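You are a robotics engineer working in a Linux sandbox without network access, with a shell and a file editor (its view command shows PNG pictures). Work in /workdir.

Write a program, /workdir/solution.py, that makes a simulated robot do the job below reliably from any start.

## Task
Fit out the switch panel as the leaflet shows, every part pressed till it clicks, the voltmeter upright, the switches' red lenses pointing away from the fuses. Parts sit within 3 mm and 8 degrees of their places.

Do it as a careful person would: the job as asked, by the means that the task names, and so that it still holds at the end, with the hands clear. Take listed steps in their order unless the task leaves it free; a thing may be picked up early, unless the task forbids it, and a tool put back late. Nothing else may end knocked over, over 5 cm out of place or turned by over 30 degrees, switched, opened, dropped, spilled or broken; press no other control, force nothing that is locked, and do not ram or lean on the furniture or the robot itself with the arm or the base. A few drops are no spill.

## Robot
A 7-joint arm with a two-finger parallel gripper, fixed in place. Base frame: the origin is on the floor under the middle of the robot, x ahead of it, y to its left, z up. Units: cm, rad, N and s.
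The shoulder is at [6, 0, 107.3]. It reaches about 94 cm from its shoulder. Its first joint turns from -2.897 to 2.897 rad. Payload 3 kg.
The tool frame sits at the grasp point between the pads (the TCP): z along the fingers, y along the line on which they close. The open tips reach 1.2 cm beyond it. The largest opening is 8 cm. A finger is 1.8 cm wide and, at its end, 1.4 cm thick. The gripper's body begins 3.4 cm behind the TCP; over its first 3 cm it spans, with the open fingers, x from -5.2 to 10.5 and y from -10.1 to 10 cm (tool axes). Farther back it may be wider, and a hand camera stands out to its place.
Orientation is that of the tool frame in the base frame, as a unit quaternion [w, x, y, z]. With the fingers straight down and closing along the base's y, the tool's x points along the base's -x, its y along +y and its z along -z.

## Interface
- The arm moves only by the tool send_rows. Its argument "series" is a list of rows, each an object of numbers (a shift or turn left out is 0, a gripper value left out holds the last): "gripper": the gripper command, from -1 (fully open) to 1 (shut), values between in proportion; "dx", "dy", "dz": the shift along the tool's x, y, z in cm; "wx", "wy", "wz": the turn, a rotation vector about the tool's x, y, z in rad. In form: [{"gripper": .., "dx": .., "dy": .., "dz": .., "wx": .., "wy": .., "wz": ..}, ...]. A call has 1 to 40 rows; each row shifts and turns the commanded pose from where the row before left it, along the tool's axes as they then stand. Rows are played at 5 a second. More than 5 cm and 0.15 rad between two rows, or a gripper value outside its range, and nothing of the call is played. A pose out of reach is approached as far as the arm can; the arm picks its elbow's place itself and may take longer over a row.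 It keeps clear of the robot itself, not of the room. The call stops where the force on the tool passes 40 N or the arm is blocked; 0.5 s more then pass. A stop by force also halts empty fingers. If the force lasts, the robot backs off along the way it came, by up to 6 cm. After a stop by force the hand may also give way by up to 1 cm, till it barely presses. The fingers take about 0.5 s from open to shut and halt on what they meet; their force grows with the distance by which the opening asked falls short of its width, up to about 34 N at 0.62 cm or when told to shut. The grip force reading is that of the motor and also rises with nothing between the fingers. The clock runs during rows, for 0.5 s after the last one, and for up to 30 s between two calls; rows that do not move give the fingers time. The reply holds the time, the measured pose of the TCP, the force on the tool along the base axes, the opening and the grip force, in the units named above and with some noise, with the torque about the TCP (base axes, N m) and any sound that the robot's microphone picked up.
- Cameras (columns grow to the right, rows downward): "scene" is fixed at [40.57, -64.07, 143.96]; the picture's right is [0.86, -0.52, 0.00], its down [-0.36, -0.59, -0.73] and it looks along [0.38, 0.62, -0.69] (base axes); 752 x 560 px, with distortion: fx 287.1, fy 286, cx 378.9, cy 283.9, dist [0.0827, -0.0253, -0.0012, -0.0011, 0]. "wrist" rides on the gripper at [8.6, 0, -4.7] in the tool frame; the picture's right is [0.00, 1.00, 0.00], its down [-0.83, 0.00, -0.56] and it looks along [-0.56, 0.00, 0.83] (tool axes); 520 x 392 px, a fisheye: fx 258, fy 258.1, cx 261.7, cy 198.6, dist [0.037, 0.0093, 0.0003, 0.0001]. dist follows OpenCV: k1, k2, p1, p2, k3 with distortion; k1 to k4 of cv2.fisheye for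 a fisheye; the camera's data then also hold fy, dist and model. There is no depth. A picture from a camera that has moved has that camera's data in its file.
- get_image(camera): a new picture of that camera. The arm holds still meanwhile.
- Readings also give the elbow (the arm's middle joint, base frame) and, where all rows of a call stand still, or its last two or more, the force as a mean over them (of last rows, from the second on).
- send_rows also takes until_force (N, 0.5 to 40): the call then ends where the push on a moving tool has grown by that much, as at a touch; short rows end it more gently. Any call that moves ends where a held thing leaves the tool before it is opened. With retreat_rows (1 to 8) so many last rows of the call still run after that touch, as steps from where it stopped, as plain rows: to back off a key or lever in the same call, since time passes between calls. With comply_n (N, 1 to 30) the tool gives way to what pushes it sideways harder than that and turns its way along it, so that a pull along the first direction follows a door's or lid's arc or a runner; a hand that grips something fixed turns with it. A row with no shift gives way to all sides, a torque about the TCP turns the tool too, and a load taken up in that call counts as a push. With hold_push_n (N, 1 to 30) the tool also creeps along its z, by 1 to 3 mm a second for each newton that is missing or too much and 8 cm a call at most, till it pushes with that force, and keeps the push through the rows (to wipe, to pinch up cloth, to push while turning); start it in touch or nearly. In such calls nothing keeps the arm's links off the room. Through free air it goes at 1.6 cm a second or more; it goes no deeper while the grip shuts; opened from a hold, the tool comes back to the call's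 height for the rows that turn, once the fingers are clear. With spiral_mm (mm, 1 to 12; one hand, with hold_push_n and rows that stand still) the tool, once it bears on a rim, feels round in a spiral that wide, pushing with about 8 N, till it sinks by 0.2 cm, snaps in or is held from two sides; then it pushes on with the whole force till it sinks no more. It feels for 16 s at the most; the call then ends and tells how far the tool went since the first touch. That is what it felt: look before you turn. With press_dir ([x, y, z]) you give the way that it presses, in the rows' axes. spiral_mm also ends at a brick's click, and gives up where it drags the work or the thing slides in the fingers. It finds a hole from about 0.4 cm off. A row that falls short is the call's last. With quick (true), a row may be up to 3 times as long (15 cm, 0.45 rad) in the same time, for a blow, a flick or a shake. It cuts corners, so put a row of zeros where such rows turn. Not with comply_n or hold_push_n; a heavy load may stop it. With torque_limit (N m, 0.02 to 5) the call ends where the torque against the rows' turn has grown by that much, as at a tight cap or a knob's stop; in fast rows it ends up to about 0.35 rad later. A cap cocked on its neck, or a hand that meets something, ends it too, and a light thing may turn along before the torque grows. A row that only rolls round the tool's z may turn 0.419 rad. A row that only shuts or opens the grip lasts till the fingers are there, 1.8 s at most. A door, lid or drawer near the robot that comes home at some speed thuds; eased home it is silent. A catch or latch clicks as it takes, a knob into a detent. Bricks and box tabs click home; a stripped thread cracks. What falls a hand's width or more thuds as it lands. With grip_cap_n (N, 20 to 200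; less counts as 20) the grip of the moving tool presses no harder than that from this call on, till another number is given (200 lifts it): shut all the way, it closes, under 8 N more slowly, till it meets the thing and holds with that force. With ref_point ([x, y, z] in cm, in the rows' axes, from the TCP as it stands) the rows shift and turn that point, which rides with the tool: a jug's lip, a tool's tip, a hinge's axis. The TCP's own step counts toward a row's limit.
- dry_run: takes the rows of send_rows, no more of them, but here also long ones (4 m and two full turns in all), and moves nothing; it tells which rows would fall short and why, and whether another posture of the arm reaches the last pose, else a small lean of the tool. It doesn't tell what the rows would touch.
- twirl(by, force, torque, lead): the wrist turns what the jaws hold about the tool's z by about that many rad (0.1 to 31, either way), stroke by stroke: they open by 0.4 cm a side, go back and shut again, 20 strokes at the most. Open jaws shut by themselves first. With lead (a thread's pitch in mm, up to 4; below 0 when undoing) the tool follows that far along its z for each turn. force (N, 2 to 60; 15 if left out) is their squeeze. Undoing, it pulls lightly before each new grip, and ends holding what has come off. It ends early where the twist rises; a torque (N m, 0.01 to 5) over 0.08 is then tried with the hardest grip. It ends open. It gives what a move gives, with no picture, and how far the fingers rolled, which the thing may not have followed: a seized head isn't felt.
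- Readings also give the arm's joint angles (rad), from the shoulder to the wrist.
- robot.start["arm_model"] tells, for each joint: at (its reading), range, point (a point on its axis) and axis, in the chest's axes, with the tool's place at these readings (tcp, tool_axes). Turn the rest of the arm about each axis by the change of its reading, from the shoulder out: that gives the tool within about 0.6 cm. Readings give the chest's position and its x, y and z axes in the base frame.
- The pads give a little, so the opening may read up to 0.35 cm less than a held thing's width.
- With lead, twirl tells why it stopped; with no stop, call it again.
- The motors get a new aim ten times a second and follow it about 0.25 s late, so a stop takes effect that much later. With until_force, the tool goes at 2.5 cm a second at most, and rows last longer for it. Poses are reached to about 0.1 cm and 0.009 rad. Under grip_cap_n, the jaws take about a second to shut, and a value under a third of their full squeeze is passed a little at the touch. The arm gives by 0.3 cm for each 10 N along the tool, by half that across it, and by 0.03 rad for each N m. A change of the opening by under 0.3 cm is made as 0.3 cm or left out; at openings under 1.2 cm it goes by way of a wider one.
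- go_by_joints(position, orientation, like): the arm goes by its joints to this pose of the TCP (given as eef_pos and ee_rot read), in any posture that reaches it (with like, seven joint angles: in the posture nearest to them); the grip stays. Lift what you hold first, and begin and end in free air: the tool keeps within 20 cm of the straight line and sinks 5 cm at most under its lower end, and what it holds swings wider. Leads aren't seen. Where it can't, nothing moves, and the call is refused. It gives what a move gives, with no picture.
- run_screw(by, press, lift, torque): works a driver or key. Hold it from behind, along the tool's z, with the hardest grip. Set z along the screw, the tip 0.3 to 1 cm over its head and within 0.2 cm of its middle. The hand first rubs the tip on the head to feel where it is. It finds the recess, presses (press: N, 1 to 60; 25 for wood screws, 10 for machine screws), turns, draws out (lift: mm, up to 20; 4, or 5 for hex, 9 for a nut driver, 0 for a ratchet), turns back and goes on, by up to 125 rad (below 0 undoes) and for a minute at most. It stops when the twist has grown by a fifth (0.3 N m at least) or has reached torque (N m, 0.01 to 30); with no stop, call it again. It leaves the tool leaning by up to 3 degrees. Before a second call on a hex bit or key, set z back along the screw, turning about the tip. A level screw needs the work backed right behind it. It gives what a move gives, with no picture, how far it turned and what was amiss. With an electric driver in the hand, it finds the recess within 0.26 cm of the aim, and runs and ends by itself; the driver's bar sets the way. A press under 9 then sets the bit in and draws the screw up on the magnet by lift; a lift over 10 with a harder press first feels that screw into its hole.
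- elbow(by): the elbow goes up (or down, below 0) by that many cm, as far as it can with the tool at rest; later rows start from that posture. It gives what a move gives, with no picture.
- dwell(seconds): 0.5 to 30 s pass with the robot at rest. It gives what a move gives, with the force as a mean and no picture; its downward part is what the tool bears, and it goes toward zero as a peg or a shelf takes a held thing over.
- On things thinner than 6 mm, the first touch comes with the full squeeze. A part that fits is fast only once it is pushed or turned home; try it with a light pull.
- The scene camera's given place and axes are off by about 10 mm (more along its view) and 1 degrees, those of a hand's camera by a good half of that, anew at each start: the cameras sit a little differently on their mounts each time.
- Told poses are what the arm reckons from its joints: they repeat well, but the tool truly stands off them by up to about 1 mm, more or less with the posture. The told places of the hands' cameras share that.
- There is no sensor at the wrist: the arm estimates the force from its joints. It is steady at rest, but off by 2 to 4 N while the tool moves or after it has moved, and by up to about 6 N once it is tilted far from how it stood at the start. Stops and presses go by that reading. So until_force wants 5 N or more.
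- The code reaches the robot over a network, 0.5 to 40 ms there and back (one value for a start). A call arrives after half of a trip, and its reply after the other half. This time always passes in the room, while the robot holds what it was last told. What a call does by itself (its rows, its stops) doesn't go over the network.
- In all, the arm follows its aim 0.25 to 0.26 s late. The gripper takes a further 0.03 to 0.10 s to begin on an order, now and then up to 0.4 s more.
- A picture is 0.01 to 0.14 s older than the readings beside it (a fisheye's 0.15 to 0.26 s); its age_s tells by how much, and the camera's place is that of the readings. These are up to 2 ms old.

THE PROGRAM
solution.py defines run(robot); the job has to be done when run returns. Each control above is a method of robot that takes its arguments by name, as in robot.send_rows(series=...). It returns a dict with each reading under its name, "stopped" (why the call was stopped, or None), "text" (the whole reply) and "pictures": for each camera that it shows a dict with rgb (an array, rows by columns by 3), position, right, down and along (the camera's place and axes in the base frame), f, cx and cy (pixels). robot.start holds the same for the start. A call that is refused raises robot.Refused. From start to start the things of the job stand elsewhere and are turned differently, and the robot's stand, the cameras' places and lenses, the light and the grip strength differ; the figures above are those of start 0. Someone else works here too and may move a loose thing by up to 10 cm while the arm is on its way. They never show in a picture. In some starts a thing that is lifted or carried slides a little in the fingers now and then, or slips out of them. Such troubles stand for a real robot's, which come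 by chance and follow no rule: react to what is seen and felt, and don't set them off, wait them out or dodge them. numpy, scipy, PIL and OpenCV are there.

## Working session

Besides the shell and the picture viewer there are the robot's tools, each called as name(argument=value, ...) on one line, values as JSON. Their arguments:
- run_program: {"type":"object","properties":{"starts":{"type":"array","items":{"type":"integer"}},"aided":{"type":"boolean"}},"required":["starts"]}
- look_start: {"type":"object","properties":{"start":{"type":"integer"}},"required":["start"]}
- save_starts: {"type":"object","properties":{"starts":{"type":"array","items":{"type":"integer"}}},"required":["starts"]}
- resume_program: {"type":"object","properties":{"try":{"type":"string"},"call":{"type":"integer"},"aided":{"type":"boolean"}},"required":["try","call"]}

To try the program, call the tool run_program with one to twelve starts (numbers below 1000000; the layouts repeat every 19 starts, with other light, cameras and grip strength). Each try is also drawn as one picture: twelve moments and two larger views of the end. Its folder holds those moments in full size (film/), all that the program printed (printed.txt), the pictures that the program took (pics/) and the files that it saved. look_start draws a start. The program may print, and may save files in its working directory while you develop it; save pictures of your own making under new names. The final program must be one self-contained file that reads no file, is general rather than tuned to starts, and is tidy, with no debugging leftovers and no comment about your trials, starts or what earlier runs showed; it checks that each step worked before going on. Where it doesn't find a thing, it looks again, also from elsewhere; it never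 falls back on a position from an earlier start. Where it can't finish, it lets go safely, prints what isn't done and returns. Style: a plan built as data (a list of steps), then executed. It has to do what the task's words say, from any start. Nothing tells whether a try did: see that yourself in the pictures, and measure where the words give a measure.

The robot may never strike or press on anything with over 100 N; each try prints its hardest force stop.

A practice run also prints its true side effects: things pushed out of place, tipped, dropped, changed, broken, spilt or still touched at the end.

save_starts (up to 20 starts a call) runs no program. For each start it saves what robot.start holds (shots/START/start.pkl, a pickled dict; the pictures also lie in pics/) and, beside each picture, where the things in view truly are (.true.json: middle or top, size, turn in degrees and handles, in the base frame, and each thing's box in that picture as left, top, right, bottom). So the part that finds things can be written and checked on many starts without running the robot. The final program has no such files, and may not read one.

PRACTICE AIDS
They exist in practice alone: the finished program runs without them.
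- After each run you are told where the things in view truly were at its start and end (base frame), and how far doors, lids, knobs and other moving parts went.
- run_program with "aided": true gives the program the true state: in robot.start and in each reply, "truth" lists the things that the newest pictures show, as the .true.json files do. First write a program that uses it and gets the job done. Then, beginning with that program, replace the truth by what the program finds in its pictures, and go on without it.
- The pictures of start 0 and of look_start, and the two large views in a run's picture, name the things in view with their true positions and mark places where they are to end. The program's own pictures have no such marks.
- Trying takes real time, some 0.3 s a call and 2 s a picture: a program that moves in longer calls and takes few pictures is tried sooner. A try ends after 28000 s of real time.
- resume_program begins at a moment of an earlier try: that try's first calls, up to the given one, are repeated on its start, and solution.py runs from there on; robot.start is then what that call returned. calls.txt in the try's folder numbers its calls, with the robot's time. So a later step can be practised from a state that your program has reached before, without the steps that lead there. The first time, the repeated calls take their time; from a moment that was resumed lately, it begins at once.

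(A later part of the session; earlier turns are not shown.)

```bash
cd /workdir && cat src/d_find.py
```

```text
# ---------------------------------------------------------------- finding things

MAP_LOW, MAP_HIGH, MAP_STEP = np.array([-52.0, -28.0]), np.array([52.0, 38.0]), 0.4
MAP = level_grid(MAP_LOW, MAP_HIGH, 0.0, MAP_STEP)
MARK_RADIUS = {"black": 1.6, "grey": 1.4, "display": 0.8}
PANEL = [(shape, np.eye(4)) for shape in (CRADLE, FACE, RACK)]


def on_map(image, points):
    return cv2.remap(image, np.float32((points[..., :2] - MAP_LOW) / MAP_STEP), None, cv2.INTER_LINEAR,
                     borderMode=cv2.BORDER_REPLICATE)


def disc_mean(image, radius):
    size = 2 * round(radius / MAP_STEP) + 1
    disc = cv2.getStructuringElement(cv2.MORPH_ELLIPSE, (size, size)).astype(np.float32)
    return cv2.filter2D(np.float32(image), -1, disc / disc.sum())


def bench_look(view):
    """A map of how the bench top looks in this picture: the median around each place, and the median of all."""
    if view.bench is None:
        pixels = view.pixels(MAP)
        seen = view.covers(pixels) & np.isinf(first_hit(PANEL + view.hand, view.eye, unit(MAP - view.eye))[0])
        look = look_of(view.colours(pixels))
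        own = seen & (MAP[..., 0] < BENCH_SEAM) & (MAP[..., 1] > BENCH_FRONT)
        cool = own & (look[..., 1] < np.percentile(look[own][:, 1], 25) + 0.08) if own.any() else ~own
        usual = np.median(look[cool], 0)
        neutral = np.indices(seen.shape).sum(0)[..., None] % 2 * 255
        coded = np.where(seen[..., None], ((look - usual) * (80, 200, 200) + 128).clip(1, 254), neutral)
        local = (cv2.medianBlur(np.uint8(coded.round()), 25) - 128.0) / (80, 200, 200)
        trusted = (disc_mean(seen, 5) > 0.2) & (local[..., 1] < 0.1) & (local[..., 2] > -0.08) & (abs(local[..., 0]) < 1.2)
        view.bench = np.float32(usual + local * trusted[..., None]), usual
    return view.bench


def log_density(look, paint):
    spread = LOOK_SPREAD[paint]
    return -4 * np.log1p((((look - MEAN_LOOK[paint]) / spread) ** 2).sum(-1) / 5) - np.log(spread.prod(-1)) - 2.6


def evidence(view, grid, paints, others, rise):
    """For each paint, from -1 to 1, how much better it explains the picture at these points than what is known.

    Known things count as hiding a point where they stand more than rise over it.
    """
    pixels, rays = view.pixels(grid), unit(grid - view.eye)
    depth, backdrop = first_hit(others + view.hand, view.eye, rays)
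    open_to_view = view.covers(pixels) & (view.eye[2] + np.minimum(depth, 1e3) * rays[..., 2] < grid[..., 2] + rise)
    look = look_of(view.colours(pixels)) - on_map(bench_look(view)[0], grid)
    known = np.logaddexp(log_density(look, backdrop), -3.5)
    gain = np.stack([log_density(look, paint) - known for paint in paints], -1)
    return np.float32(np.tanh(gain / 2.5) * open_to_view[..., None]), open_to_view


@dataclass
class Sighting:
    pose: np.ndarray
    support: float      # the evidence summed over the part's area
    colour: float       # the mean evidence for its telling paint
    edges: float        # the share of its edges that are found
    exposed: float      # the share of it that is in view

    @property
    def merit(self):
        return min(self.colour, 0.7) + self.edges + 0.3 * self.exposed

    @property
    def credible(self):
        return self.colour > max(0.05, 0.7 - self.edges) and self.edges > 0.35 and self.exposed > 0.5

    @property
    def sharp(self):
        return self.credible and self.edges > 0.6 and self.exposed > 0.75


def window(view, part, middle, margin, step):
    """A level grid around a place that takes in the part as the camera sees it."""
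    half = part.shape.radius * min(norm(view.eye - middle) / max(view.eye[2] - middle[2], 0.1), 2.5)
    count = math.ceil(half / step) + math.ceil(margin / step)
    return level_grid(middle[:2] - count * step, middle[:2] + count * step, middle[2], step)


def judge(view, part, at, others, edges):
    """How well the picture bears out the part at a pose."""
    grid = window(view, part, carry(at, part.shape.middle), 0, 0.1)
    depth, paint = first_hit([(part.shape, at)], view.eye, unit(grid - view.eye))
    inside, paints = np.isfinite(depth), np.unique(part.shape.paints)
    gain, open_to_view = evidence(view, grid[inside][None], paints, others, 1.0)
    gain = gain[0, np.arange(inside.sum()), np.searchsorted(paints, paint[inside])]
    marks = [gain[(paint[inside] == PAINT[mark]) & open_to_view[0]] for mark in part.marks]
    colour = max((mark.mean() - 0.15 * rank for rank, mark in enumerate(marks) if len(mark) > 10), default=gain.mean() - 0.3)
    return Sighting(at, gain.sum() * 0.01, colour, edges, open_to_view.mean())


def refine(view, part, at, others):
    """The pose of a resting part, shifted and turned to fit the edges in the picture; shadows may have misled it."""
    middle, best = carry(at, part.shape.middle), None
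    for x, y in np.array([(0, 0), (1, 0), (-1, 0), (0, 1), (0, -1)]) * 0.25 * min(part.shape.radius, 3):
        def arrange(numbers):
            return shifted(turned_about(at, middle, spin(2, numbers[2])), (x + numbers[0], y + numbers[1], 0))

        numbers, share = fit_edges([view], part.shape, others, arrange, (0.6, 0.6, 0.3), (7, 4, 2.5, 2) if best else (4, 2.5, 2))
        if best is None or share > best[0] + 0.05:
            best = share, arrange(numbers)
        if best[0] > 0.75:
            break
    return judge(view, part, best[1], others, best[0])


def match_outline(view, part, place, margin, others, floor, step, yaws):
    """Score and pose of the best match of a clear box, which shows only as slight, sharp steps in brightness."""
    size, reach = part.shape.high - part.shape.low, math.ceil(part.shape.radius / step)
    around = level_grid([-reach * step] * 2, [reach * step] * 2, 0, step)
    span, smooth, slopes = margin + reach * step, cv2.GaussianBlur(view.rgb, (0, 0), 1.0), []
    ground = PAINT["navy" if floor >= FASCIA_TOP else "bench"]
    for height in (floor, floor + size[2]):
        grid = level_grid(place[:2] - span, place[:2] + span, height, step)
        pixels, rays = view.pixels(grid), unit(grid - view.eye)
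        look = look_of(cv2.remap(smooth, np.float32(pixels), None, cv2.INTER_LINEAR))
        behind = view.eye + (grid - view.eye) * view.eye[2] / (view.eye[2] - height)
        plain = view.covers(pixels) & (first_hit(others + view.hand, view.eye, rays)[1] == ground)
        plain &= (floor > 0) | (behind[..., 1] > BENCH_FRONT) & (abs(behind[..., 0] - BENCH_SEAM) > 0.4)
        plain &= (abs(look - on_map(bench_look(view)[0], grid) - MEAN_LOOK[ground]) < LOOK_SPREAD[ground] + (0.9, 0.2, 0.25)).all(-1)
        plain = cv2.erode(np.uint8(plain), None, iterations=round(0.25 / step))[..., None]
        slope = np.stack(np.gradient(cv2.GaussianBlur(look[..., 0], (0, 0), 0.08 / step), step)[::-1], -1)
        slope = np.tanh(slope * 5) * plain
        slopes.append(np.tanh((slope - cv2.GaussianBlur(slope, (0, 0), 0.4 / step)) * 5) * plain)
    best = -math.inf, None
    for yaw in yaws:
        sides = []
        for quarter in range(4):
            axes = spin(2, yaw + quarter * math.pi / 2)
            (x, y, _), (depth, length) = np.moveaxis(around @ axes, -1, 0), np.roll(size[:2], quarter) / 2
            line = (1 - abs(x - depth) / step).clip(0) * (abs(y) < length - 0.1)
            foot, top = (cv2.filter2D(slope @ np.float32(-axes[:2, 0]), -1, line / line.sum()) for slope in slopes)
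            faces_eye = (view.eye - grid) @ axes[:, 0] > depth
            outer, inner = np.where(faces_eye, foot, top), np.where(faces_eye, top, foot)
            sides.append((np.maximum(outer, -0.6 * outer * (quarter % 2 == 0)) + 0.3 * abs(inner)) / 1.3)
        score = ((sum(sides) + 2 * np.minimum(sides[1], sides[3])) / 6)[reach:-reach, reach:-reach]
        if score.max() > best[0]:
            x, y, _ = grid[reach:-reach, reach:-reach].reshape(-1, 3)[score.argmax()]
            best = score.max(), part.resting(UPRIGHT, x, y, yaw, floor)
    return best


def match(view, part, place, margin, rests, others, floor=0.0, expected=()):
    """The best sighting of the part within the margin of a place, resting in one of these ways or as expected."""
    if part.clear:
        _, at = match_outline(view, part, place, margin + 10, others, floor, 0.2, np.arange(0, 180, 4) * DEG)
        yaws = heading(at[:2, 0]) + np.linspace(-3, 3, 9) * DEG
        score, at = match_outline(view, part, at[:3, 3], 0.4, others, floor, 0.07, yaws)
        for known in expected:
            turn = spin(2, wrap(heading(at[:2, 0]) - heading(known[:2, 0]), math.pi))
            at = part.touching(turn @ known[:3, :3], *at[:2, 3], floor)
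        return Sighting(at, score, score, score - 0.15, judge(view, part, at, others, 0).exposed)
    step = 0.11 if part.shape.radius < 2 else 0.2
    middle = carry(part.resting(rests[0], *place[:2], 0, floor), part.shape.middle)
    paints = np.unique(part.shape.paints)
    gain, _ = evidence(view, window(view, part, middle, margin, step), paints, others, 1.0)
    rays = unit(window(view, part, middle, 0, step) - view.eye)
    guesses = {}
    for rest in rests:
        for yaw in np.arange(0, 360 / (part.symmetry if rest == UPRIGHT else 1), 10) * DEG:
            at = part.resting(rest, *place[:2], yaw, floor)
            depth, paint = first_hit([(part.shape, at)], view.eye, rays)
            scores = cv2.matchTemplate(gain, np.float32((paint[..., None] == paints) & np.isfinite(depth)[..., None]), cv2.TM_CCORR)
            _, score, _, corner = cv2.minMaxLoc(scores)
            guesses[rest, yaw] = score, shifted(at, (*(np.array(corner) - len(scores) // 2) * step, 0))
    chosen = []
    for rest, yaw in sorted(guesses, key=lambda key: -guesses[key][0]):
        distinct = all(rest != other or abs(wrap(yaw - other_yaw)) > 1 for other, other_yaw in chosen)
        if not chosen or distinct and len(chosen) < 3 and guesses[rest, yaw][0] > 0.7 * guesses[chosen[0]][0]:
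            chosen.append((rest, yaw))
    sightings = [refine(view, part, at, others) for at in [*expected, *(guesses[key][1] for key in chosen)]]
    most = max(0.1, *(seen.support for seen in sightings))
    return max(sightings, key=lambda seen: seen.support / most + seen.edges)


def judge_all(views, part, at, others, spreads, reaches):
    """A sighting of the part in several pictures at once, shifted and turned within the spreads to fit their edges."""
    def arrange(numbers):
        return shifted(turned_about(at, carry(at, part.shape.middle), Rotation.from_rotvec(numbers[3:]).as_matrix()), numbers[:3])

    numbers, share = fit_edges(views, part.shape, others, arrange, spreads, reaches)
    sightings = [judge(view, part, arrange(numbers), others, share) for view in views]
    return Sighting(arrange(numbers), *np.mean([(seen.support, seen.colour, share, seen.exposed) for seen in sightings], 0))


def match_in_space(views, part, place, others, floor):
    """The best sighting in two pictures from different sides, of a part that may also lean or stand in a hole."""
    guesses = [match(view, part, place, 2.0, part.rests, others, floor) for view in views]
    if part.clear:
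        return max(guesses, key=lambda seen: seen.merit)
    resting = max((judge_all(views, part, seen.pose, others, (0.5, 0.5, 0.002, 0.002, 0.002, 0.3), (4, 2.5, 2)) for seen in guesses),
                  key=lambda seen: seen.merit)
    if resting.edges > 0.7:
        return resting
    middles = [carry(seen.pose, part.shape.middle) for seen in guesses]
    across = [np.eye(3) - np.outer(*[unit(middle - view.eye)] * 2) for middle, view in zip(middles, views)]
    crossing = np.linalg.lstsq(np.concatenate(across), np.concatenate([a @ b for a, b in zip(across, middles)]), rcond=None)[0]
    starts = [shifted(turned_about(seen.pose, middle, Rotation.from_rotvec(0.45 * tilt).as_matrix()), crossing - middle)
              for seen, middle in zip(guesses, middles) for tilt in (0 * X, X, -X, Y, -Y)]
    leaning = max((judge_all(views, part, at, others, (0.6, 0.6, 0.6, 0.4, 0.4, 0.4), (12, 9, 6, 4, 2.5, 2)) for at in starts),
                  key=lambda seen: seen.merit)
    return leaning if leaning.merit > resting.merit + 0.12 else resting


def find_hold(view, part, tool, hold, others):
    """The tool's pose in the frame of the part that it holds, which may have slid or swung between the pads."""
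    def arrange(numbers):
        return tool @ pose((numbers[0], 0, numbers[1]), spin(1, numbers[2])) @ inverse(hold)

    numbers, share = fit_edges([view], part.shape, others, arrange, (0.3, 0.3, 0.1), (10, 7, 5, 3, 2, 2))
    return inverse(arrange(numbers)) @ tool, share


def likely_places(view, part, others, floor=0.0):
    """Spots of the part's telling paints in a picture, as (strength, place)."""
    def spots_of(image, radius):
        return (disc_mean(image, radius) - disc_mean(image, 3 * radius)).clip(0)

    grid = MAP + (0, 0, floor + carry(part.resting(part.rests[0]), part.shape.middle)[2] * 1.4)
    paints = list(np.unique(part.shape.paints))
    gain = evidence(view, grid, paints, others, 1.0)[0].clip(0)
    telling = sum(spots_of(gain[..., paints.index(PAINT[mark])], MARK_RADIUS.get(mark, 0.5)) / (1 + 2 * rank)
                  for rank, mark in enumerate(part.marks))
    spots = np.sqrt(telling * spots_of(gain.max(-1), min(0.55 * part.shape.radius, 2)))
    spots *= (view.eye[2] / norm(grid - view.eye)).clip(0, 0.85)
    peaks = (spots == cv2.dilate(spots, np.ones((11, 11)))) & (spots > 0.06)
    return list(zip(spots[peaks], grid[peaks]))


def search(views, part, others, allowed, rests, floor=0.0):
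    """Credible sightings of the part in the pictures, the best first; allowed tells where it may lie."""
    if part.clear:
        found = [match(view, part, view.aim(floor), 4, rests, others, floor) for view in views]
    else:
        spots = [(strength, place, view) for view in views
                 for strength, place in likely_places(view, part, others, floor) if allowed(place)]
        tried, found = [], []
        for _, place, view in sorted(spots, key=lambda spot: -spot[0]):
            if len(tried) >= 8 or len(tried) >= 3 and any(seen.credible for seen in found):
                break
            if sum(norm(place - other) < 3 for other in tried) < 2:
                tried.append(place)
                found.append(match(view, part, place, part.shape.radius * 0.8 + 0.3, rests, others, floor))
    found = [seen for seen in found if seen.credible and allowed(carry(seen.pose, part.shape.middle))]
    return sorted(found, key=lambda seen: -seen.merit)


def find_leaflet(views):
    """The pose of the leaflet, from the line where its white sheet meets the bench; None where it isn't seen."""
    paper, count = np.zeros((2,) + MAP.shape[:2], np.float32)
    for view in views:
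        pixels = view.pixels(MAP)
        seen = view.covers(pixels) & np.isinf(first_hit(PANEL + view.hand, view.eye, unit(MAP - view.eye))[0])
        look = look_of(view.colours(pixels)) - bench_look(view)[1]
        paper += seen * np.tanh((look[..., 0] + 4 * look[..., 1].clip(-0.2, 0.15) - 0.6) * 3)
        count += seen
    paper /= np.maximum(count, 2)
    around = level_grid((-24, -24), (24, 24), 0, MAP_STEP)
    best = 0.3, None
    for yaw in np.arange(-30, 31, 2) * DEG:
        x, y, _ = np.moveaxis(around @ spin(2, yaw), -1, 0)
        sheet, before = (abs(x) < 21) & (y > 0) & (y < 1.5), (abs(x) < 21) & (y < 0) & (y > -1.5)
        beside = (abs(abs(x) - 22.3) < 1) & (abs(y - 0.5) < 1)
        pattern = sheet / sheet.sum() - 0.8 * before / before.sum() - 0.2 * beside / beside.sum()
        score = cv2.filter2D(paper, -1, pattern / 2, borderType=cv2.BORDER_CONSTANT) * (MAP[..., 1] > 7) * (abs(MAP[..., 0]) < 30)
        if score.max() > best[0]:
            best = score.max(), flat_pose(*MAP.reshape(-1, 3)[score.argmax()], yaw)
    return best[1]
```

```bash
cd /workdir && cat src/e_arm.py src/f_plan.py
```

```text
# ---------------------------------------------------------------- the arm

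SHOULDER = np.array([6.0, 0.0, 107.3])
UPPER_ARM, FOREARM, WRIST = np.array([(8.25, 0, 31.6), (-8.25, 0, 38.4), (-8.8, 0, 20.7)])
JOINT_LOW = np.array([-2.86, -1.72, -2.86, 0.55, -2.86, -0.57, -3.64])
JOINT_HIGH = np.array([2.86, 1.72, 2.86, 3.03, 2.86, 3.12, 2.07])
LINK_RADIUS = 7.0
HUB = (0.0, -5.0, 15.0)
RISES = (0, 1.5, 3, 4.5, 6, 8, 10, 13, 17)


class Setback(Exception):
    """Something didn't go as planned; a fresh look and another try may mend it."""


@dataclass
class Posture:
    joints: np.ndarray
    spare: float
    links: np.ndarray


def winding(joints):
    """How far the wrist is wound about the tool's axis."""
    return joints[..., 6] + joints[..., 4] * np.cos(joints[..., 5])


def posture_for(tool):
    """The posture, elbow up and wrist not turned over, that reaches a tool pose of the base frame with most to spare, or None."""
    roll = np.linspace(JOINT_LOW[6], JOINT_HIGH[6], 160)
    last = tool[:3, :3] @ spin(2, -roll)
    wrist = tool[:3, 3] - SHOULDER - last @ WRIST
    upper, fore = norm(UPPER_ARM), norm(FOREARM)
    with np.errstate(invalid="ignore"):
        bend = np.arccos((norm(wrist) ** 2 - upper ** 2 - fore ** 2) / (2 * upper * fore))
        bend += math.asin(UPPER_ARM[0] / upper) - math.asin(FOREARM[0] / fore)
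        from_elbow = UPPER_ARM @ spin(1, bend) + FOREARM
        from_hand = np.einsum("nji,nj->ni", last, wrist)
        pitch = np.arccos(from_elbow[:, 2] / norm(from_hand[:, ::2])) * [[1], [-1]]
        pitch = wrap(pitch - np.arctan2(from_hand[:, 0], from_hand[:, 2]) - 1.3) + 1.3
        from_wrist = np.einsum("snij,nj->sni", spin(1, pitch), from_hand)
        twist = wrap(np.arctan2(from_elbow[:, 1], from_elbow[:, 0]) - np.arctan2(from_wrist[..., 1], from_wrist[..., 0]))
        first = last @ spin(1, -pitch) @ spin(2, -twist) @ spin(1, -bend)
        way = np.where(first[..., 2, 0] < 0, 1, -1)
        joints = np.stack(np.broadcast_arrays(
            np.arctan2(way * first[..., 1, 2], way * first[..., 0, 2]), way * np.arccos(first[..., 2, 2]),
            np.arctan2(way * first[..., 2, 1], -way * first[..., 2, 0]), bend, twist, pitch, roll), -1)
        elbow = first @ UPPER_ARM
        out_of_line = unit(elbow - (elbow * unit(wrist)).sum(-1, keepdims=True) * unit(wrist))
        sway = np.arccos((out_of_line * unit(Z - unit(wrist)[:, 2:] * unit(wrist))).sum(-1).clip(-1, 1))
        spare = np.minimum(joints - JOINT_LOW, JOINT_HIGH - joints).min(-1)
        spare = np.minimum(spare, np.minimum(winding(joints) - JOINT_LOW[6], JOINT_HIGH[6] - winding(joints)) + 0.3)
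        merit = np.where((spare > 0) & (sway < 0.7) & (abs(twist) < 1.75), np.minimum(spare, 0.5) - 0.4 * sway - 0.03 * abs(twist), -9)
    best = np.unravel_index(merit.argmax(), merit.shape)
    if merit[best] == -9:
        return None
    links = SHOULDER + np.linspace(elbow[best], wrist[best[1]], 5)
    return Posture(joints[best], spare[best] - 0.4 * sway[best], links)


class Room:
    """What the hand has to keep clear of."""

    def __init__(self, solids):
        self.shape = Shape(*solids, spacing=0.7)
        self.points = np.r_[self.shape.points, self.shape.corners]

    def gap_to(self, shape, at):
        near = self.points[norm(self.points - carry(at, shape.middle)) < shape.radius + 2]
        gap = self.shape.gap(carry(at, np.r_[shape.points, shape.corners])).min()
        return min(gap, shape.gap(carry(inverse(at), near)).min()) if len(near) else gap

    def clearance(self, tool, opening):
        """The hand's distance from everything; its body counts as nearer than it is."""
        return min(self.gap_to(finger_shape(round(opening, 1)), tool), self.gap_to(HAND_BODY, tool) - 0.3)


def headroom(tool, floor=0.0):
    """How far the hand can sink till its fingers meet a floor or its body nears the bench."""
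    return min(carry(tool, finger_shape(0).corners)[:, 2].min() - floor, carry(tool, HAND_BODY.corners)[:, 2].min() - 0.25)


def row(shift, turn):
    return dict(zip(("dx", "dy", "dz", "wx", "wy", "wz"), np.r_[shift, turn].tolist()))


def between(*marks):
    """Tool poses in small steps along marks of x, y, z, yaw, lean and roll."""
    marks = np.array(marks)
    counts = np.maximum(norm(np.diff(marks[:, :3], axis=0)) / 3.9, norm(np.diff(marks[:, 3:], axis=0)) / 0.125)
    steps = (np.linspace(a, b, math.ceil(count - 0.1), endpoint=False) for a, b, count in zip(marks, marks[1:], counts))
    return [pose(step[:3], tool_axes(*step[3:])) for step in itertools.chain(*steps, marks[-1:])]


def crossings(start, goal, turn, free):
    """Paths from over one pose to over another that turn by this much and are free all along: direct ones first."""
    def lowest_free(way):
        return next((path for path in (between(*way(rise * np.eye(6)[2])) for rise in RISES) if all(map(free, path))), None)

    first, last = (np.r_[end[:3, 3], attitude(end)] for end in (start, goal))
    last[3] = first[3] + turn
    level = [np.r_[end[:2], max(first[2], last[2]), end[3:]] for end in (first, last)]
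    upright = [end * (1, 1, 1, 1, 0, 0) for end in level]
    if abs(turn) < 1 or norm(first[4:]) + norm(last[4:]) < 0.5:
        yield lowest_free(lambda rise: level + rise)
    yield lowest_free(lambda rise: [level[0], *upright, level[1]] + rise)
    hubs = [np.r_[HUB, end[3], 0, 0] for end in (first, last)]
    out, back = (lowest_free(lambda rise: (end + rise, hub)) for end, hub in zip((first, last), hubs))
    yield out and back and out + between(*hubs)[1:-1] + back[::-1]


class Arm:
    """The robot, moved and read in the bench frame."""

    def __init__(self, robot):
        self.robot = robot
        self.frame, self.clicks, self.out_of_reach = np.eye(4), 0, []
        self.read(robot.start)

    def read(self, reply):
        w, x, y, z = reply["ee_rot"]
        self.measured = pose(reply["eef_pos"], Rotation.from_quat((x, y, z, w)).as_matrix())
        self.opening, self.joints = reply["width"], np.array(reply["joint angles"])
        self.force = np.array(reply["contact_force"]) @ self.frame[:3, :3]
        self.stopped = reply["stopped"]
        self.clicks += any(sound in str(reply.get("heard")) for sound in ("snap", "click"))

    @property
    def tool(self):
        return inverse(self.frame) @ self.measured

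    def spare(self, tool, room):
        """How far the joints stay from their limits at a pose; negative where the arm can't take it."""
        posture = posture_for(self.frame @ tool)
        if posture is None or any(norm((tool - other)[:3, 3]) < 7 and norm(turn_between(tool, other)) < 0.12
                                  for other in self.out_of_reach):
            return -1.0
        links = carry(inverse(self.frame), posture.links)
        return posture.spare if min(links[:, 2].min(), room.shape.gap(links).min()) > LINK_RADIUS else -1.0

    def follow(self, poses, pace=4.0, rest=0, **limits):
        """Go through the poses in straight lines; False where the robot stopped on the way."""
        rows, here = [], self.tool
        for there in poses:
            shift, turn = there[:3, 3] - here[:3, 3], turn_between(here, there)
            count = math.ceil(max(norm(shift) / pace, norm(turn) / 0.14) - 1e-6)
            for done in range(count):
                axes = here[:3, :3] @ Rotation.from_rotvec(turn * done / count).as_matrix()
                rows.append(row(shift @ axes / count, turn / count))
            here = there
        rows += [{"dz": 0.0}] * rest
        for first in range(0, len(rows), 40):
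            self.read(self.robot.send_rows(series=rows[first:first + 40], **limits))
            if self.stopped:
                return False
        return True

    def shift(self, by, **how):
        return self.follow([shifted(self.tool, by)], **how)

    def error(self, goal):
        """The distance to a pose, a turn counting as at 6 cm from the tool's centre."""
        return max(norm(goal[:3, 3] - self.tool[:3, 3]), 6 * norm(turn_between(self.tool, goal)))

    def settle(self, goal, within):
        for _ in range(4):
            if self.error(goal) < within or not self.follow([goal]):
                break
        if self.error(goal) > within + 0.3:
            self.out_of_reach += [] if self.stopped else [goal]
            raise Setback("the arm fell short of its goal")

    def reaches(self, path):
        """Whether the arm, from its present posture, can follow these poses."""
        marks = [self.tool, *path[:-2:3], *path[-2:]]
        rows = [row((b - a)[:3, 3] @ a[:3, :3], turn_between(a, b)) for a, b in zip(marks, marks[1:])]
        return not self.robot.dry_run(series=rows).get("would fall short")

    def can_go_on(self, goal):
        """Whether the arm can go straight on to a pose; one that it can't is left out of later plans."""
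        reached = self.reaches([goal])
        self.out_of_reach += [] if reached else [goal]
        return reached

    def route(self, goal, room, load=None):
        """Poses up, across and down to the goal that keep the hand and its load (shape, pose in the hand) clear."""
        def free(tool):
            gaps = [room.clearance(tool, self.opening), headroom(tool)]
            if load:
                shape, at = load[0], tool @ load[1]
                gaps += [room.gap_to(shape, at) + 0.3, carry(at, shape.corners)[:, 2].min() + 0.3]
            return min(gaps) > 1.0

        here, posture = self.tool, posture_for(self.frame @ goal)
        bearings = [heading((self.frame @ end)[:3, 3] - SHOULDER) for end in (here, goal)]
        likely = wrap(bearings[1] - bearings[0]) - (winding(posture.joints) - winding(self.joints) if posture else 0)
        turn = likely + wrap(attitude(goal)[0] - attitude(here)[0] - likely)
        for by in (turn, turn - math.copysign(2 * math.pi, turn)):
            for path in crossings(here, goal, by, free):
                if path and self.reaches([*path, goal]):
                    return [*path, goal]
        self.out_of_reach.append(goal)
        return None

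    def travel(self, goal, room, load=None, within=0.3):
        """Go to a pose; False, without having moved, where no way leads there."""
        path = self.route(goal, room, load)
        if path is None:
            return False
        if not self.follow(path):
            raise Setback(f"the arm was stopped on its way ({self.stopped})")
        self.settle(goal, within)
        return True

    def lower(self, height, pace=0.3):
        """Sink to a height or till the hand bears on something; True where it does."""
        for attempt in range(5):
            before = self.tool[2, 3]
            if self.shift((height - before) * Z, pace=pace, until_force=6):
                return False
            if attempt and before - self.tool[2, 3] < 0.12:
                break
        return True

    def descend(self, goal, within):
        """Come straight down to a pose, ready to stop at a touch; False where something is in the way."""
        self.settle(shifted(goal, (self.tool[2, 3] - goal[2, 3]) * Z), 0.3)
        if self.lower(goal[2, 3], pace=0.5) and self.tool[2, 3] > goal[2, 3] + 0.2:
            return False
        self.settle(goal, within)
        return True

    def feel_in(self, force):
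        """Sink, and let what the hand holds feel for its opening in a small spiral."""
        self.read(self.robot.send_rows(series=[{"dz": 0.0}] * 3, hold_push_n=force, spiral_mm=6,
                                       press_dir=(-self.tool[2, :3]).tolist()))

    def push(self, force):
        """Press down step by step, till something clicks or with this force; a leaning hand would give way backward."""
        clicks, down = self.clicks, self.tool[:3, 2] * (0.25, 0.25, 0) - Z
        for _ in range(14):
            if self.clicks > clicks or self.force[2] > force:
                break
            self.shift(np.clip((force + 1 - self.force[2]) / 25, 0.1, 0.3) * down, pace=0.4, rest=2)

    def ease_off(self):
        """Take the push off without pulling at what is held."""
        for _ in range(3):
            if self.force[2] > 5:
                self.shift((self.force[2] - 2) / 30 * Z, pace=0.4, rest=2)

    def set_fingers(self, opening):
        if abs(opening - self.opening) > 0.1:
            self.read(self.robot.send_rows(series=[{"gripper": float(np.clip(1 - opening / 4, -1, 1))}] * 3))

    def picture(self, camera):
        self.follow([], rest=2)
        return View(self.robot.get_image(camera=camera)["pictures"][camera])


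# ---------------------------------------------------------------- planning how to move a part

LEANS = np.array([0, 10, -10, 20, -20, 30, -30, 35, 40, -40, -45, -50, -55]) * DEG
PAD = level_grid((-0.85, -0.55), (0.85, 1.15), 0, 0.1).reshape(-1, 3)[:, (0, 2, 1)]
PLAY, WIDE_OPEN = 0.9, 8.0


@dataclass
class Move:
    """One pick and place, or one slide."""
    grip: Grip          # None for a slide under the fingertips
    hold: np.ndarray    # the tool's pose in the part's frame
    goal: np.ndarray    # the part's pose at the end
    final: bool         # whether the goal is the part's seat
    opening: float
    merit: float
    sure: bool = True   # whether the part will stay as the goal has it


class Planner:
    """Finds the next move of a part: into its seat, or else to a free place from which it gets there."""

    def __init__(self, arm, room, part):
        self.arm, self.room, self.part = arm, room, part
        self.own = Room(part.shape.solids)
        self.eases, self.hovers, self.seatings, self.known_holds = {}, {}, {}, {}

    def ease(self, tool, opening):
        """How much room and reach the hand has at a pose, from 0 to 2; far below where it has too little."""
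        key = tool.round(2).tobytes(), opening
        if key not in self.eases:
            gap = self.room.clearance(tool, opening)
            spare = self.arm.spare(tool, self.room) if gap > 0.12 else -1
            self.eases[key] = min(gap, 1) + 2.5 * min(spare, 0.4) if spare > 0.1 else -math.inf
        return self.eases[key]

    def hover(self, tool):
        """A pose over this one from which the camera sees the part between the open fingers, or None."""
        key = tool.round(2).tobytes()
        if key not in self.hovers:
            tools = (shifted(tool, rise * Z) for rise in (4.5, 6, 8, 10))
            self.hovers[key] = next((above for above in tools if headroom(above) > 4.4 and self.arm.spare(above, self.room) > 0.05
                                     and self.room.clearance(above, WIDE_OPEN) > 1.1), None)
        return self.hovers[key]

    def holds(self, grip, source, goal, final):
        """The ways to hold the part that keep the hand off the floor at both poses, with their merits."""
        key = grip, final, *np.round([*source[2, :3], *goal[2, :3]], 3)
        if key not in self.known_holds:
            self.known_holds[key] = list(self.work_out_holds(grip, source, goal, final))
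        return self.known_holds[key]

    def work_out_holds(self, grip, source, goal, final):
        part, across = self.part, source[:3, :3] @ grip.across
        if max(abs(across[2]), abs(goal[2, :3] @ grip.across)) > 0.2 or final and norm(grip.centre[:2]) > 1:
            return
        floors = part.lowest(source), FASCIA_TOP + 0.1 if final else part.lowest(goal)
        faces = np.array([1, -1]) * (0 if grip.rough else grip.width / 2 - 0.15)
        for side, lean in itertools.product((-math.pi / 2, math.pi / 2), LEANS):
            hold = inverse(source) @ pose(carry(source, grip.centre), tool_axes(heading(across) + side, lean))
            last_lean = attitude(goal @ hold)[1]
            if not -58 * DEG < last_lean < 46 * DEG or final and abs(last_lean) > part.slant + DEG:
                continue
            for at, floor in zip((source, goal), floors):
                hold = inverse(at) @ shifted(at @ hold, max(0.13 - headroom(at @ hold, floor), 0) * Z)
            for rise in (0, 0.5, 0.9):
                raised = shifted(hold, rise * source[2, :3])
                bite = min((part.shape.gap(carry(raised, PAD + face * Y)) < 0).sum() for face in faces) / 100
                if bite < (0.3 if rise else 0.08):
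                    break
                if self.own.clearance(raised, grip.width + PLAY) > 0.03:
                    yield 2 * min(bite, 0.4) - grip.flaw - 1.5 * rise - lean ** 2 - last_lean ** 2, raised

    def transfer(self, source, goals, final=False, grips=None):
        """The best move from one pose to any of the goals, or None."""
        best = None
        options = [(*hold, grip, goal) for goal in goals for grip in grips or self.part.grips
                   for hold in self.holds(grip, source, goal, final)]
        for merit, hold, grip, goal in sorted(options, key=lambda option: -option[0]):
            if best and merit + 4 < best.merit + 0.1:
                break
            ease, opening = max((self.ease(source @ hold, grip.width + play) - flaw, grip.width + play)
                                for play, flaw in ((1.4, 0), (PLAY, 0.3), (0.5, 1.0)))
            least = best.merit if best else -math.inf
            if merit + ease + 2 > least:
                merit += ease + self.ease(goal @ hold, grip.width + PLAY)
                if (merit > least and self.room.clearance(source @ hold, grip.width * 0.6) > 0.1
                        and self.hover(source @ hold) is not None):
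                    best = Move(grip, hold, goal, final, opening, merit)
        return best

    def seating(self, source):
        part, key = self.part, source.tobytes()
        if key not in self.seatings:
            goals = part.alike(shifted(part.seat, part.short * Z))[::max(1, part.symmetry // 4)]
            self.seatings[key] = self.transfer(source, goals, True)
        return self.seatings[key]

    def free_places(self):
        """A few roomy places on the bench within easy reach, the best first."""
        grid = level_grid((-28, -16), (28, 16), 0.2, 1.0).reshape(-1, 3)
        free = self.room.shape.gap(grid) - self.part.shape.radius
        far = norm(grid - carry(inverse(self.arm.frame), SHOULDER))
        airy = np.minimum(self.room.shape.gap(grid + 12 * Z), self.room.shape.gap(grid + 25 * Z))
        merit = free.clip(None, 6) + 0.4 * airy.clip(None, 12) - 0.08 * norm(grid - self.part.middle) - 0.2 * (abs(far - 64) - 6).clip(0)
        places = []
        for index in np.argsort(-merit):
            if len(places) < 6 and free[index] > 1 and all(norm(grid[index] - place) > 7 for place in places):
                places.append(grid[index])
        return places

    def staging(self, source, more):
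        """The best move to a free place from which the part reaches its seat with so many more stops."""
        for place, rest in itertools.product(self.free_places[:2 if more else None], self.part.rests):
            moves = [self.transfer(source, [self.part.resting(rest, *place[:2], yaw)]) for yaw in np.arange(8) * math.pi / 4]
            moves = [move for move in moves if move and (more or self.seating(move.goal))]
            if moves and not more:
                return max(moves, key=lambda move: move.merit + self.seating(move.goal).merit)
            for move in sorted(moves, key=lambda move: -move.merit)[:3]:
                if self.staging(move.goal, more - 1):
                    return move
        return None

    def toppling(self, source):
        """A move that lets go of the part while it is tilted, so that it falls toward the way that it usually lies."""
        part, options = self.part, []
        ups = np.array([at[2, :3] for rest in part.rests[:part.usual] for at in part.alike(part.resting(rest))])
        for grip, angle in itertools.product(part.grips, np.array([50, -50, 70, -70, 90, -90]) * DEG):
            tilted = source[:3, :3] @ Rotation.from_rotvec(angle * grip.across).as_matrix()
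            nearness = (ups @ tilted[2]).max()
            if abs(source[2, :3] @ grip.across) < 0.2 and nearness > (ups @ source[2, :3]).max() + 0.4:
                options.append((min(nearness, 0.7) - 0.1 * abs(angle), grip, tilted))
        for (_, grip, tilted), place in itertools.product(sorted(options, key=lambda option: -option[0]), self.free_places[:3]):
            goals = [part.touching(spin(2, yaw) @ tilted, *place[:2]) for yaw in np.arange(4) * math.pi / 2]
            if move := self.transfer(source, goals, grips=[grip]):
                return replace(move, sure=False)
        return None

    def freeing(self, source):
        """A move out of a tight place, with the fingers at any angle to the part and off its middle."""
        part, grips = self.part, []
        middle = carry(source, part.shape.middle)
        for angle, offset in itertools.product(np.arange(12) * math.pi / 12, np.array([0, 0.35, -0.35]) * part.shape.radius):
            axes = spin(2, angle)
            x, y, _ = ((carry(source, part.shape.points) - middle) @ axes).T
            lane = x[abs(y - offset) < 1.0]
            if len(lane) and np.ptp(lane) < 6.5:
                centre = carry(inverse(source), middle + axes @ ((lane.min() + lane.max()) / 2, offset, 0))
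                flaw = np.ptp(lane) / 2 + 3 * abs(offset) / part.shape.radius
                grips.append(Grip(axes[:, 0] @ source[:3, :3], np.ptp(lane), centre, flaw, rough=True))
        if not self.transfer(source, [source], grips=grips):
            return None
        for place in self.free_places:
            goals = [shifted(turned_about(source, middle, spin(2, turn)), (*(place - middle)[:2], -part.lowest(source)))
                     for turn in (0, math.pi / 2, -math.pi / 2)]
            if move := self.transfer(source, goals, grips=grips):
                return move
        return None

    def sliding(self, source):
        """A slide, with the shut fingertips on top of the part, to where there is room to take it."""
        part, middle = self.part, carry(source, self.part.shape.middle)
        touch, tools = np.r_[middle[:2], carry(source, part.shape.corners)[:, 2].max()], []
        sideways = unit(np.cross(middle - carry(inverse(self.arm.frame), SHOULDER), Z))
        for (tilt, roll), yaw in itertools.product(np.array([(0, 0), (24, 0), (24, 12), (24, -12)]) * DEG, np.arange(24) * math.pi / 12):
            axes = Rotation.from_rotvec(tilt * sideways + roll * np.cross(Z, sideways)).as_matrix() @ tool_axes(yaw)
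            tips = finger_shape(0).corners @ axes.T
            tip = np.r_[tips[tips[:, 2] < tips[:, 2].min() + 0.2, :2].mean(0), tips[:, 2].min()]
            for offset in (0 * X, 0.6 * X, -0.6 * X, 0.6 * Y, -0.6 * Y):
                tool = pose(touch + offset - tip, axes)
                if headroom(tool) > min(touch[2], 1) - 0.01:
                    tools.append((self.ease(tool, 0) - 0.5 * norm(offset) - tilt, tool))
        tools = [tool for merit, tool in sorted(tools, key=lambda option: -option[0]) if merit > -math.inf]
        tools = list(itertools.islice((tool for tool in tools if self.hover(tool) is not None), 8))
        tight = min(self.room.gap_to(part.shape, shifted(source, 0.35 * Z)), 0.2) - 0.1
        ways = [distance * spin(2, angle) @ X for distance in (4, 7, 10) for angle in np.arange(12) * math.pi / 6]
        for way in sorted(ways, key=lambda way: 0.2 * norm(way) - min(self.room.shape.gap((middle + 0.7 * way)[None])[0], 6)):
            steps, goal = np.linspace(0, way, round(norm(way)) + 1), shifted(source, way)
            if goal[1, 3] > -17 and all(self.room.gap_to(part.shape, shifted(source, step + 0.35 * Z)) > tight for step in steps):
                tool = next((tool for tool in tools if all(self.ease(shifted(tool, step), 0) > 0 for step in steps)), None)
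                if tool is not None and self.transfer(goal, [goal]):
                    return Move(None, inverse(source) @ tool, goal, False, 0.0, 0.0, sure=False)
        return None

    def next_move(self):
        source = self.part.pose
        if move := self.seating(source):
            return move
        if self.transfer(source, [source]):
            move = self.staging(source, 0) or self.staging(source, 1) or self.toppling(source)
        return move or self.freeing(source) or self.sliding(source)
```

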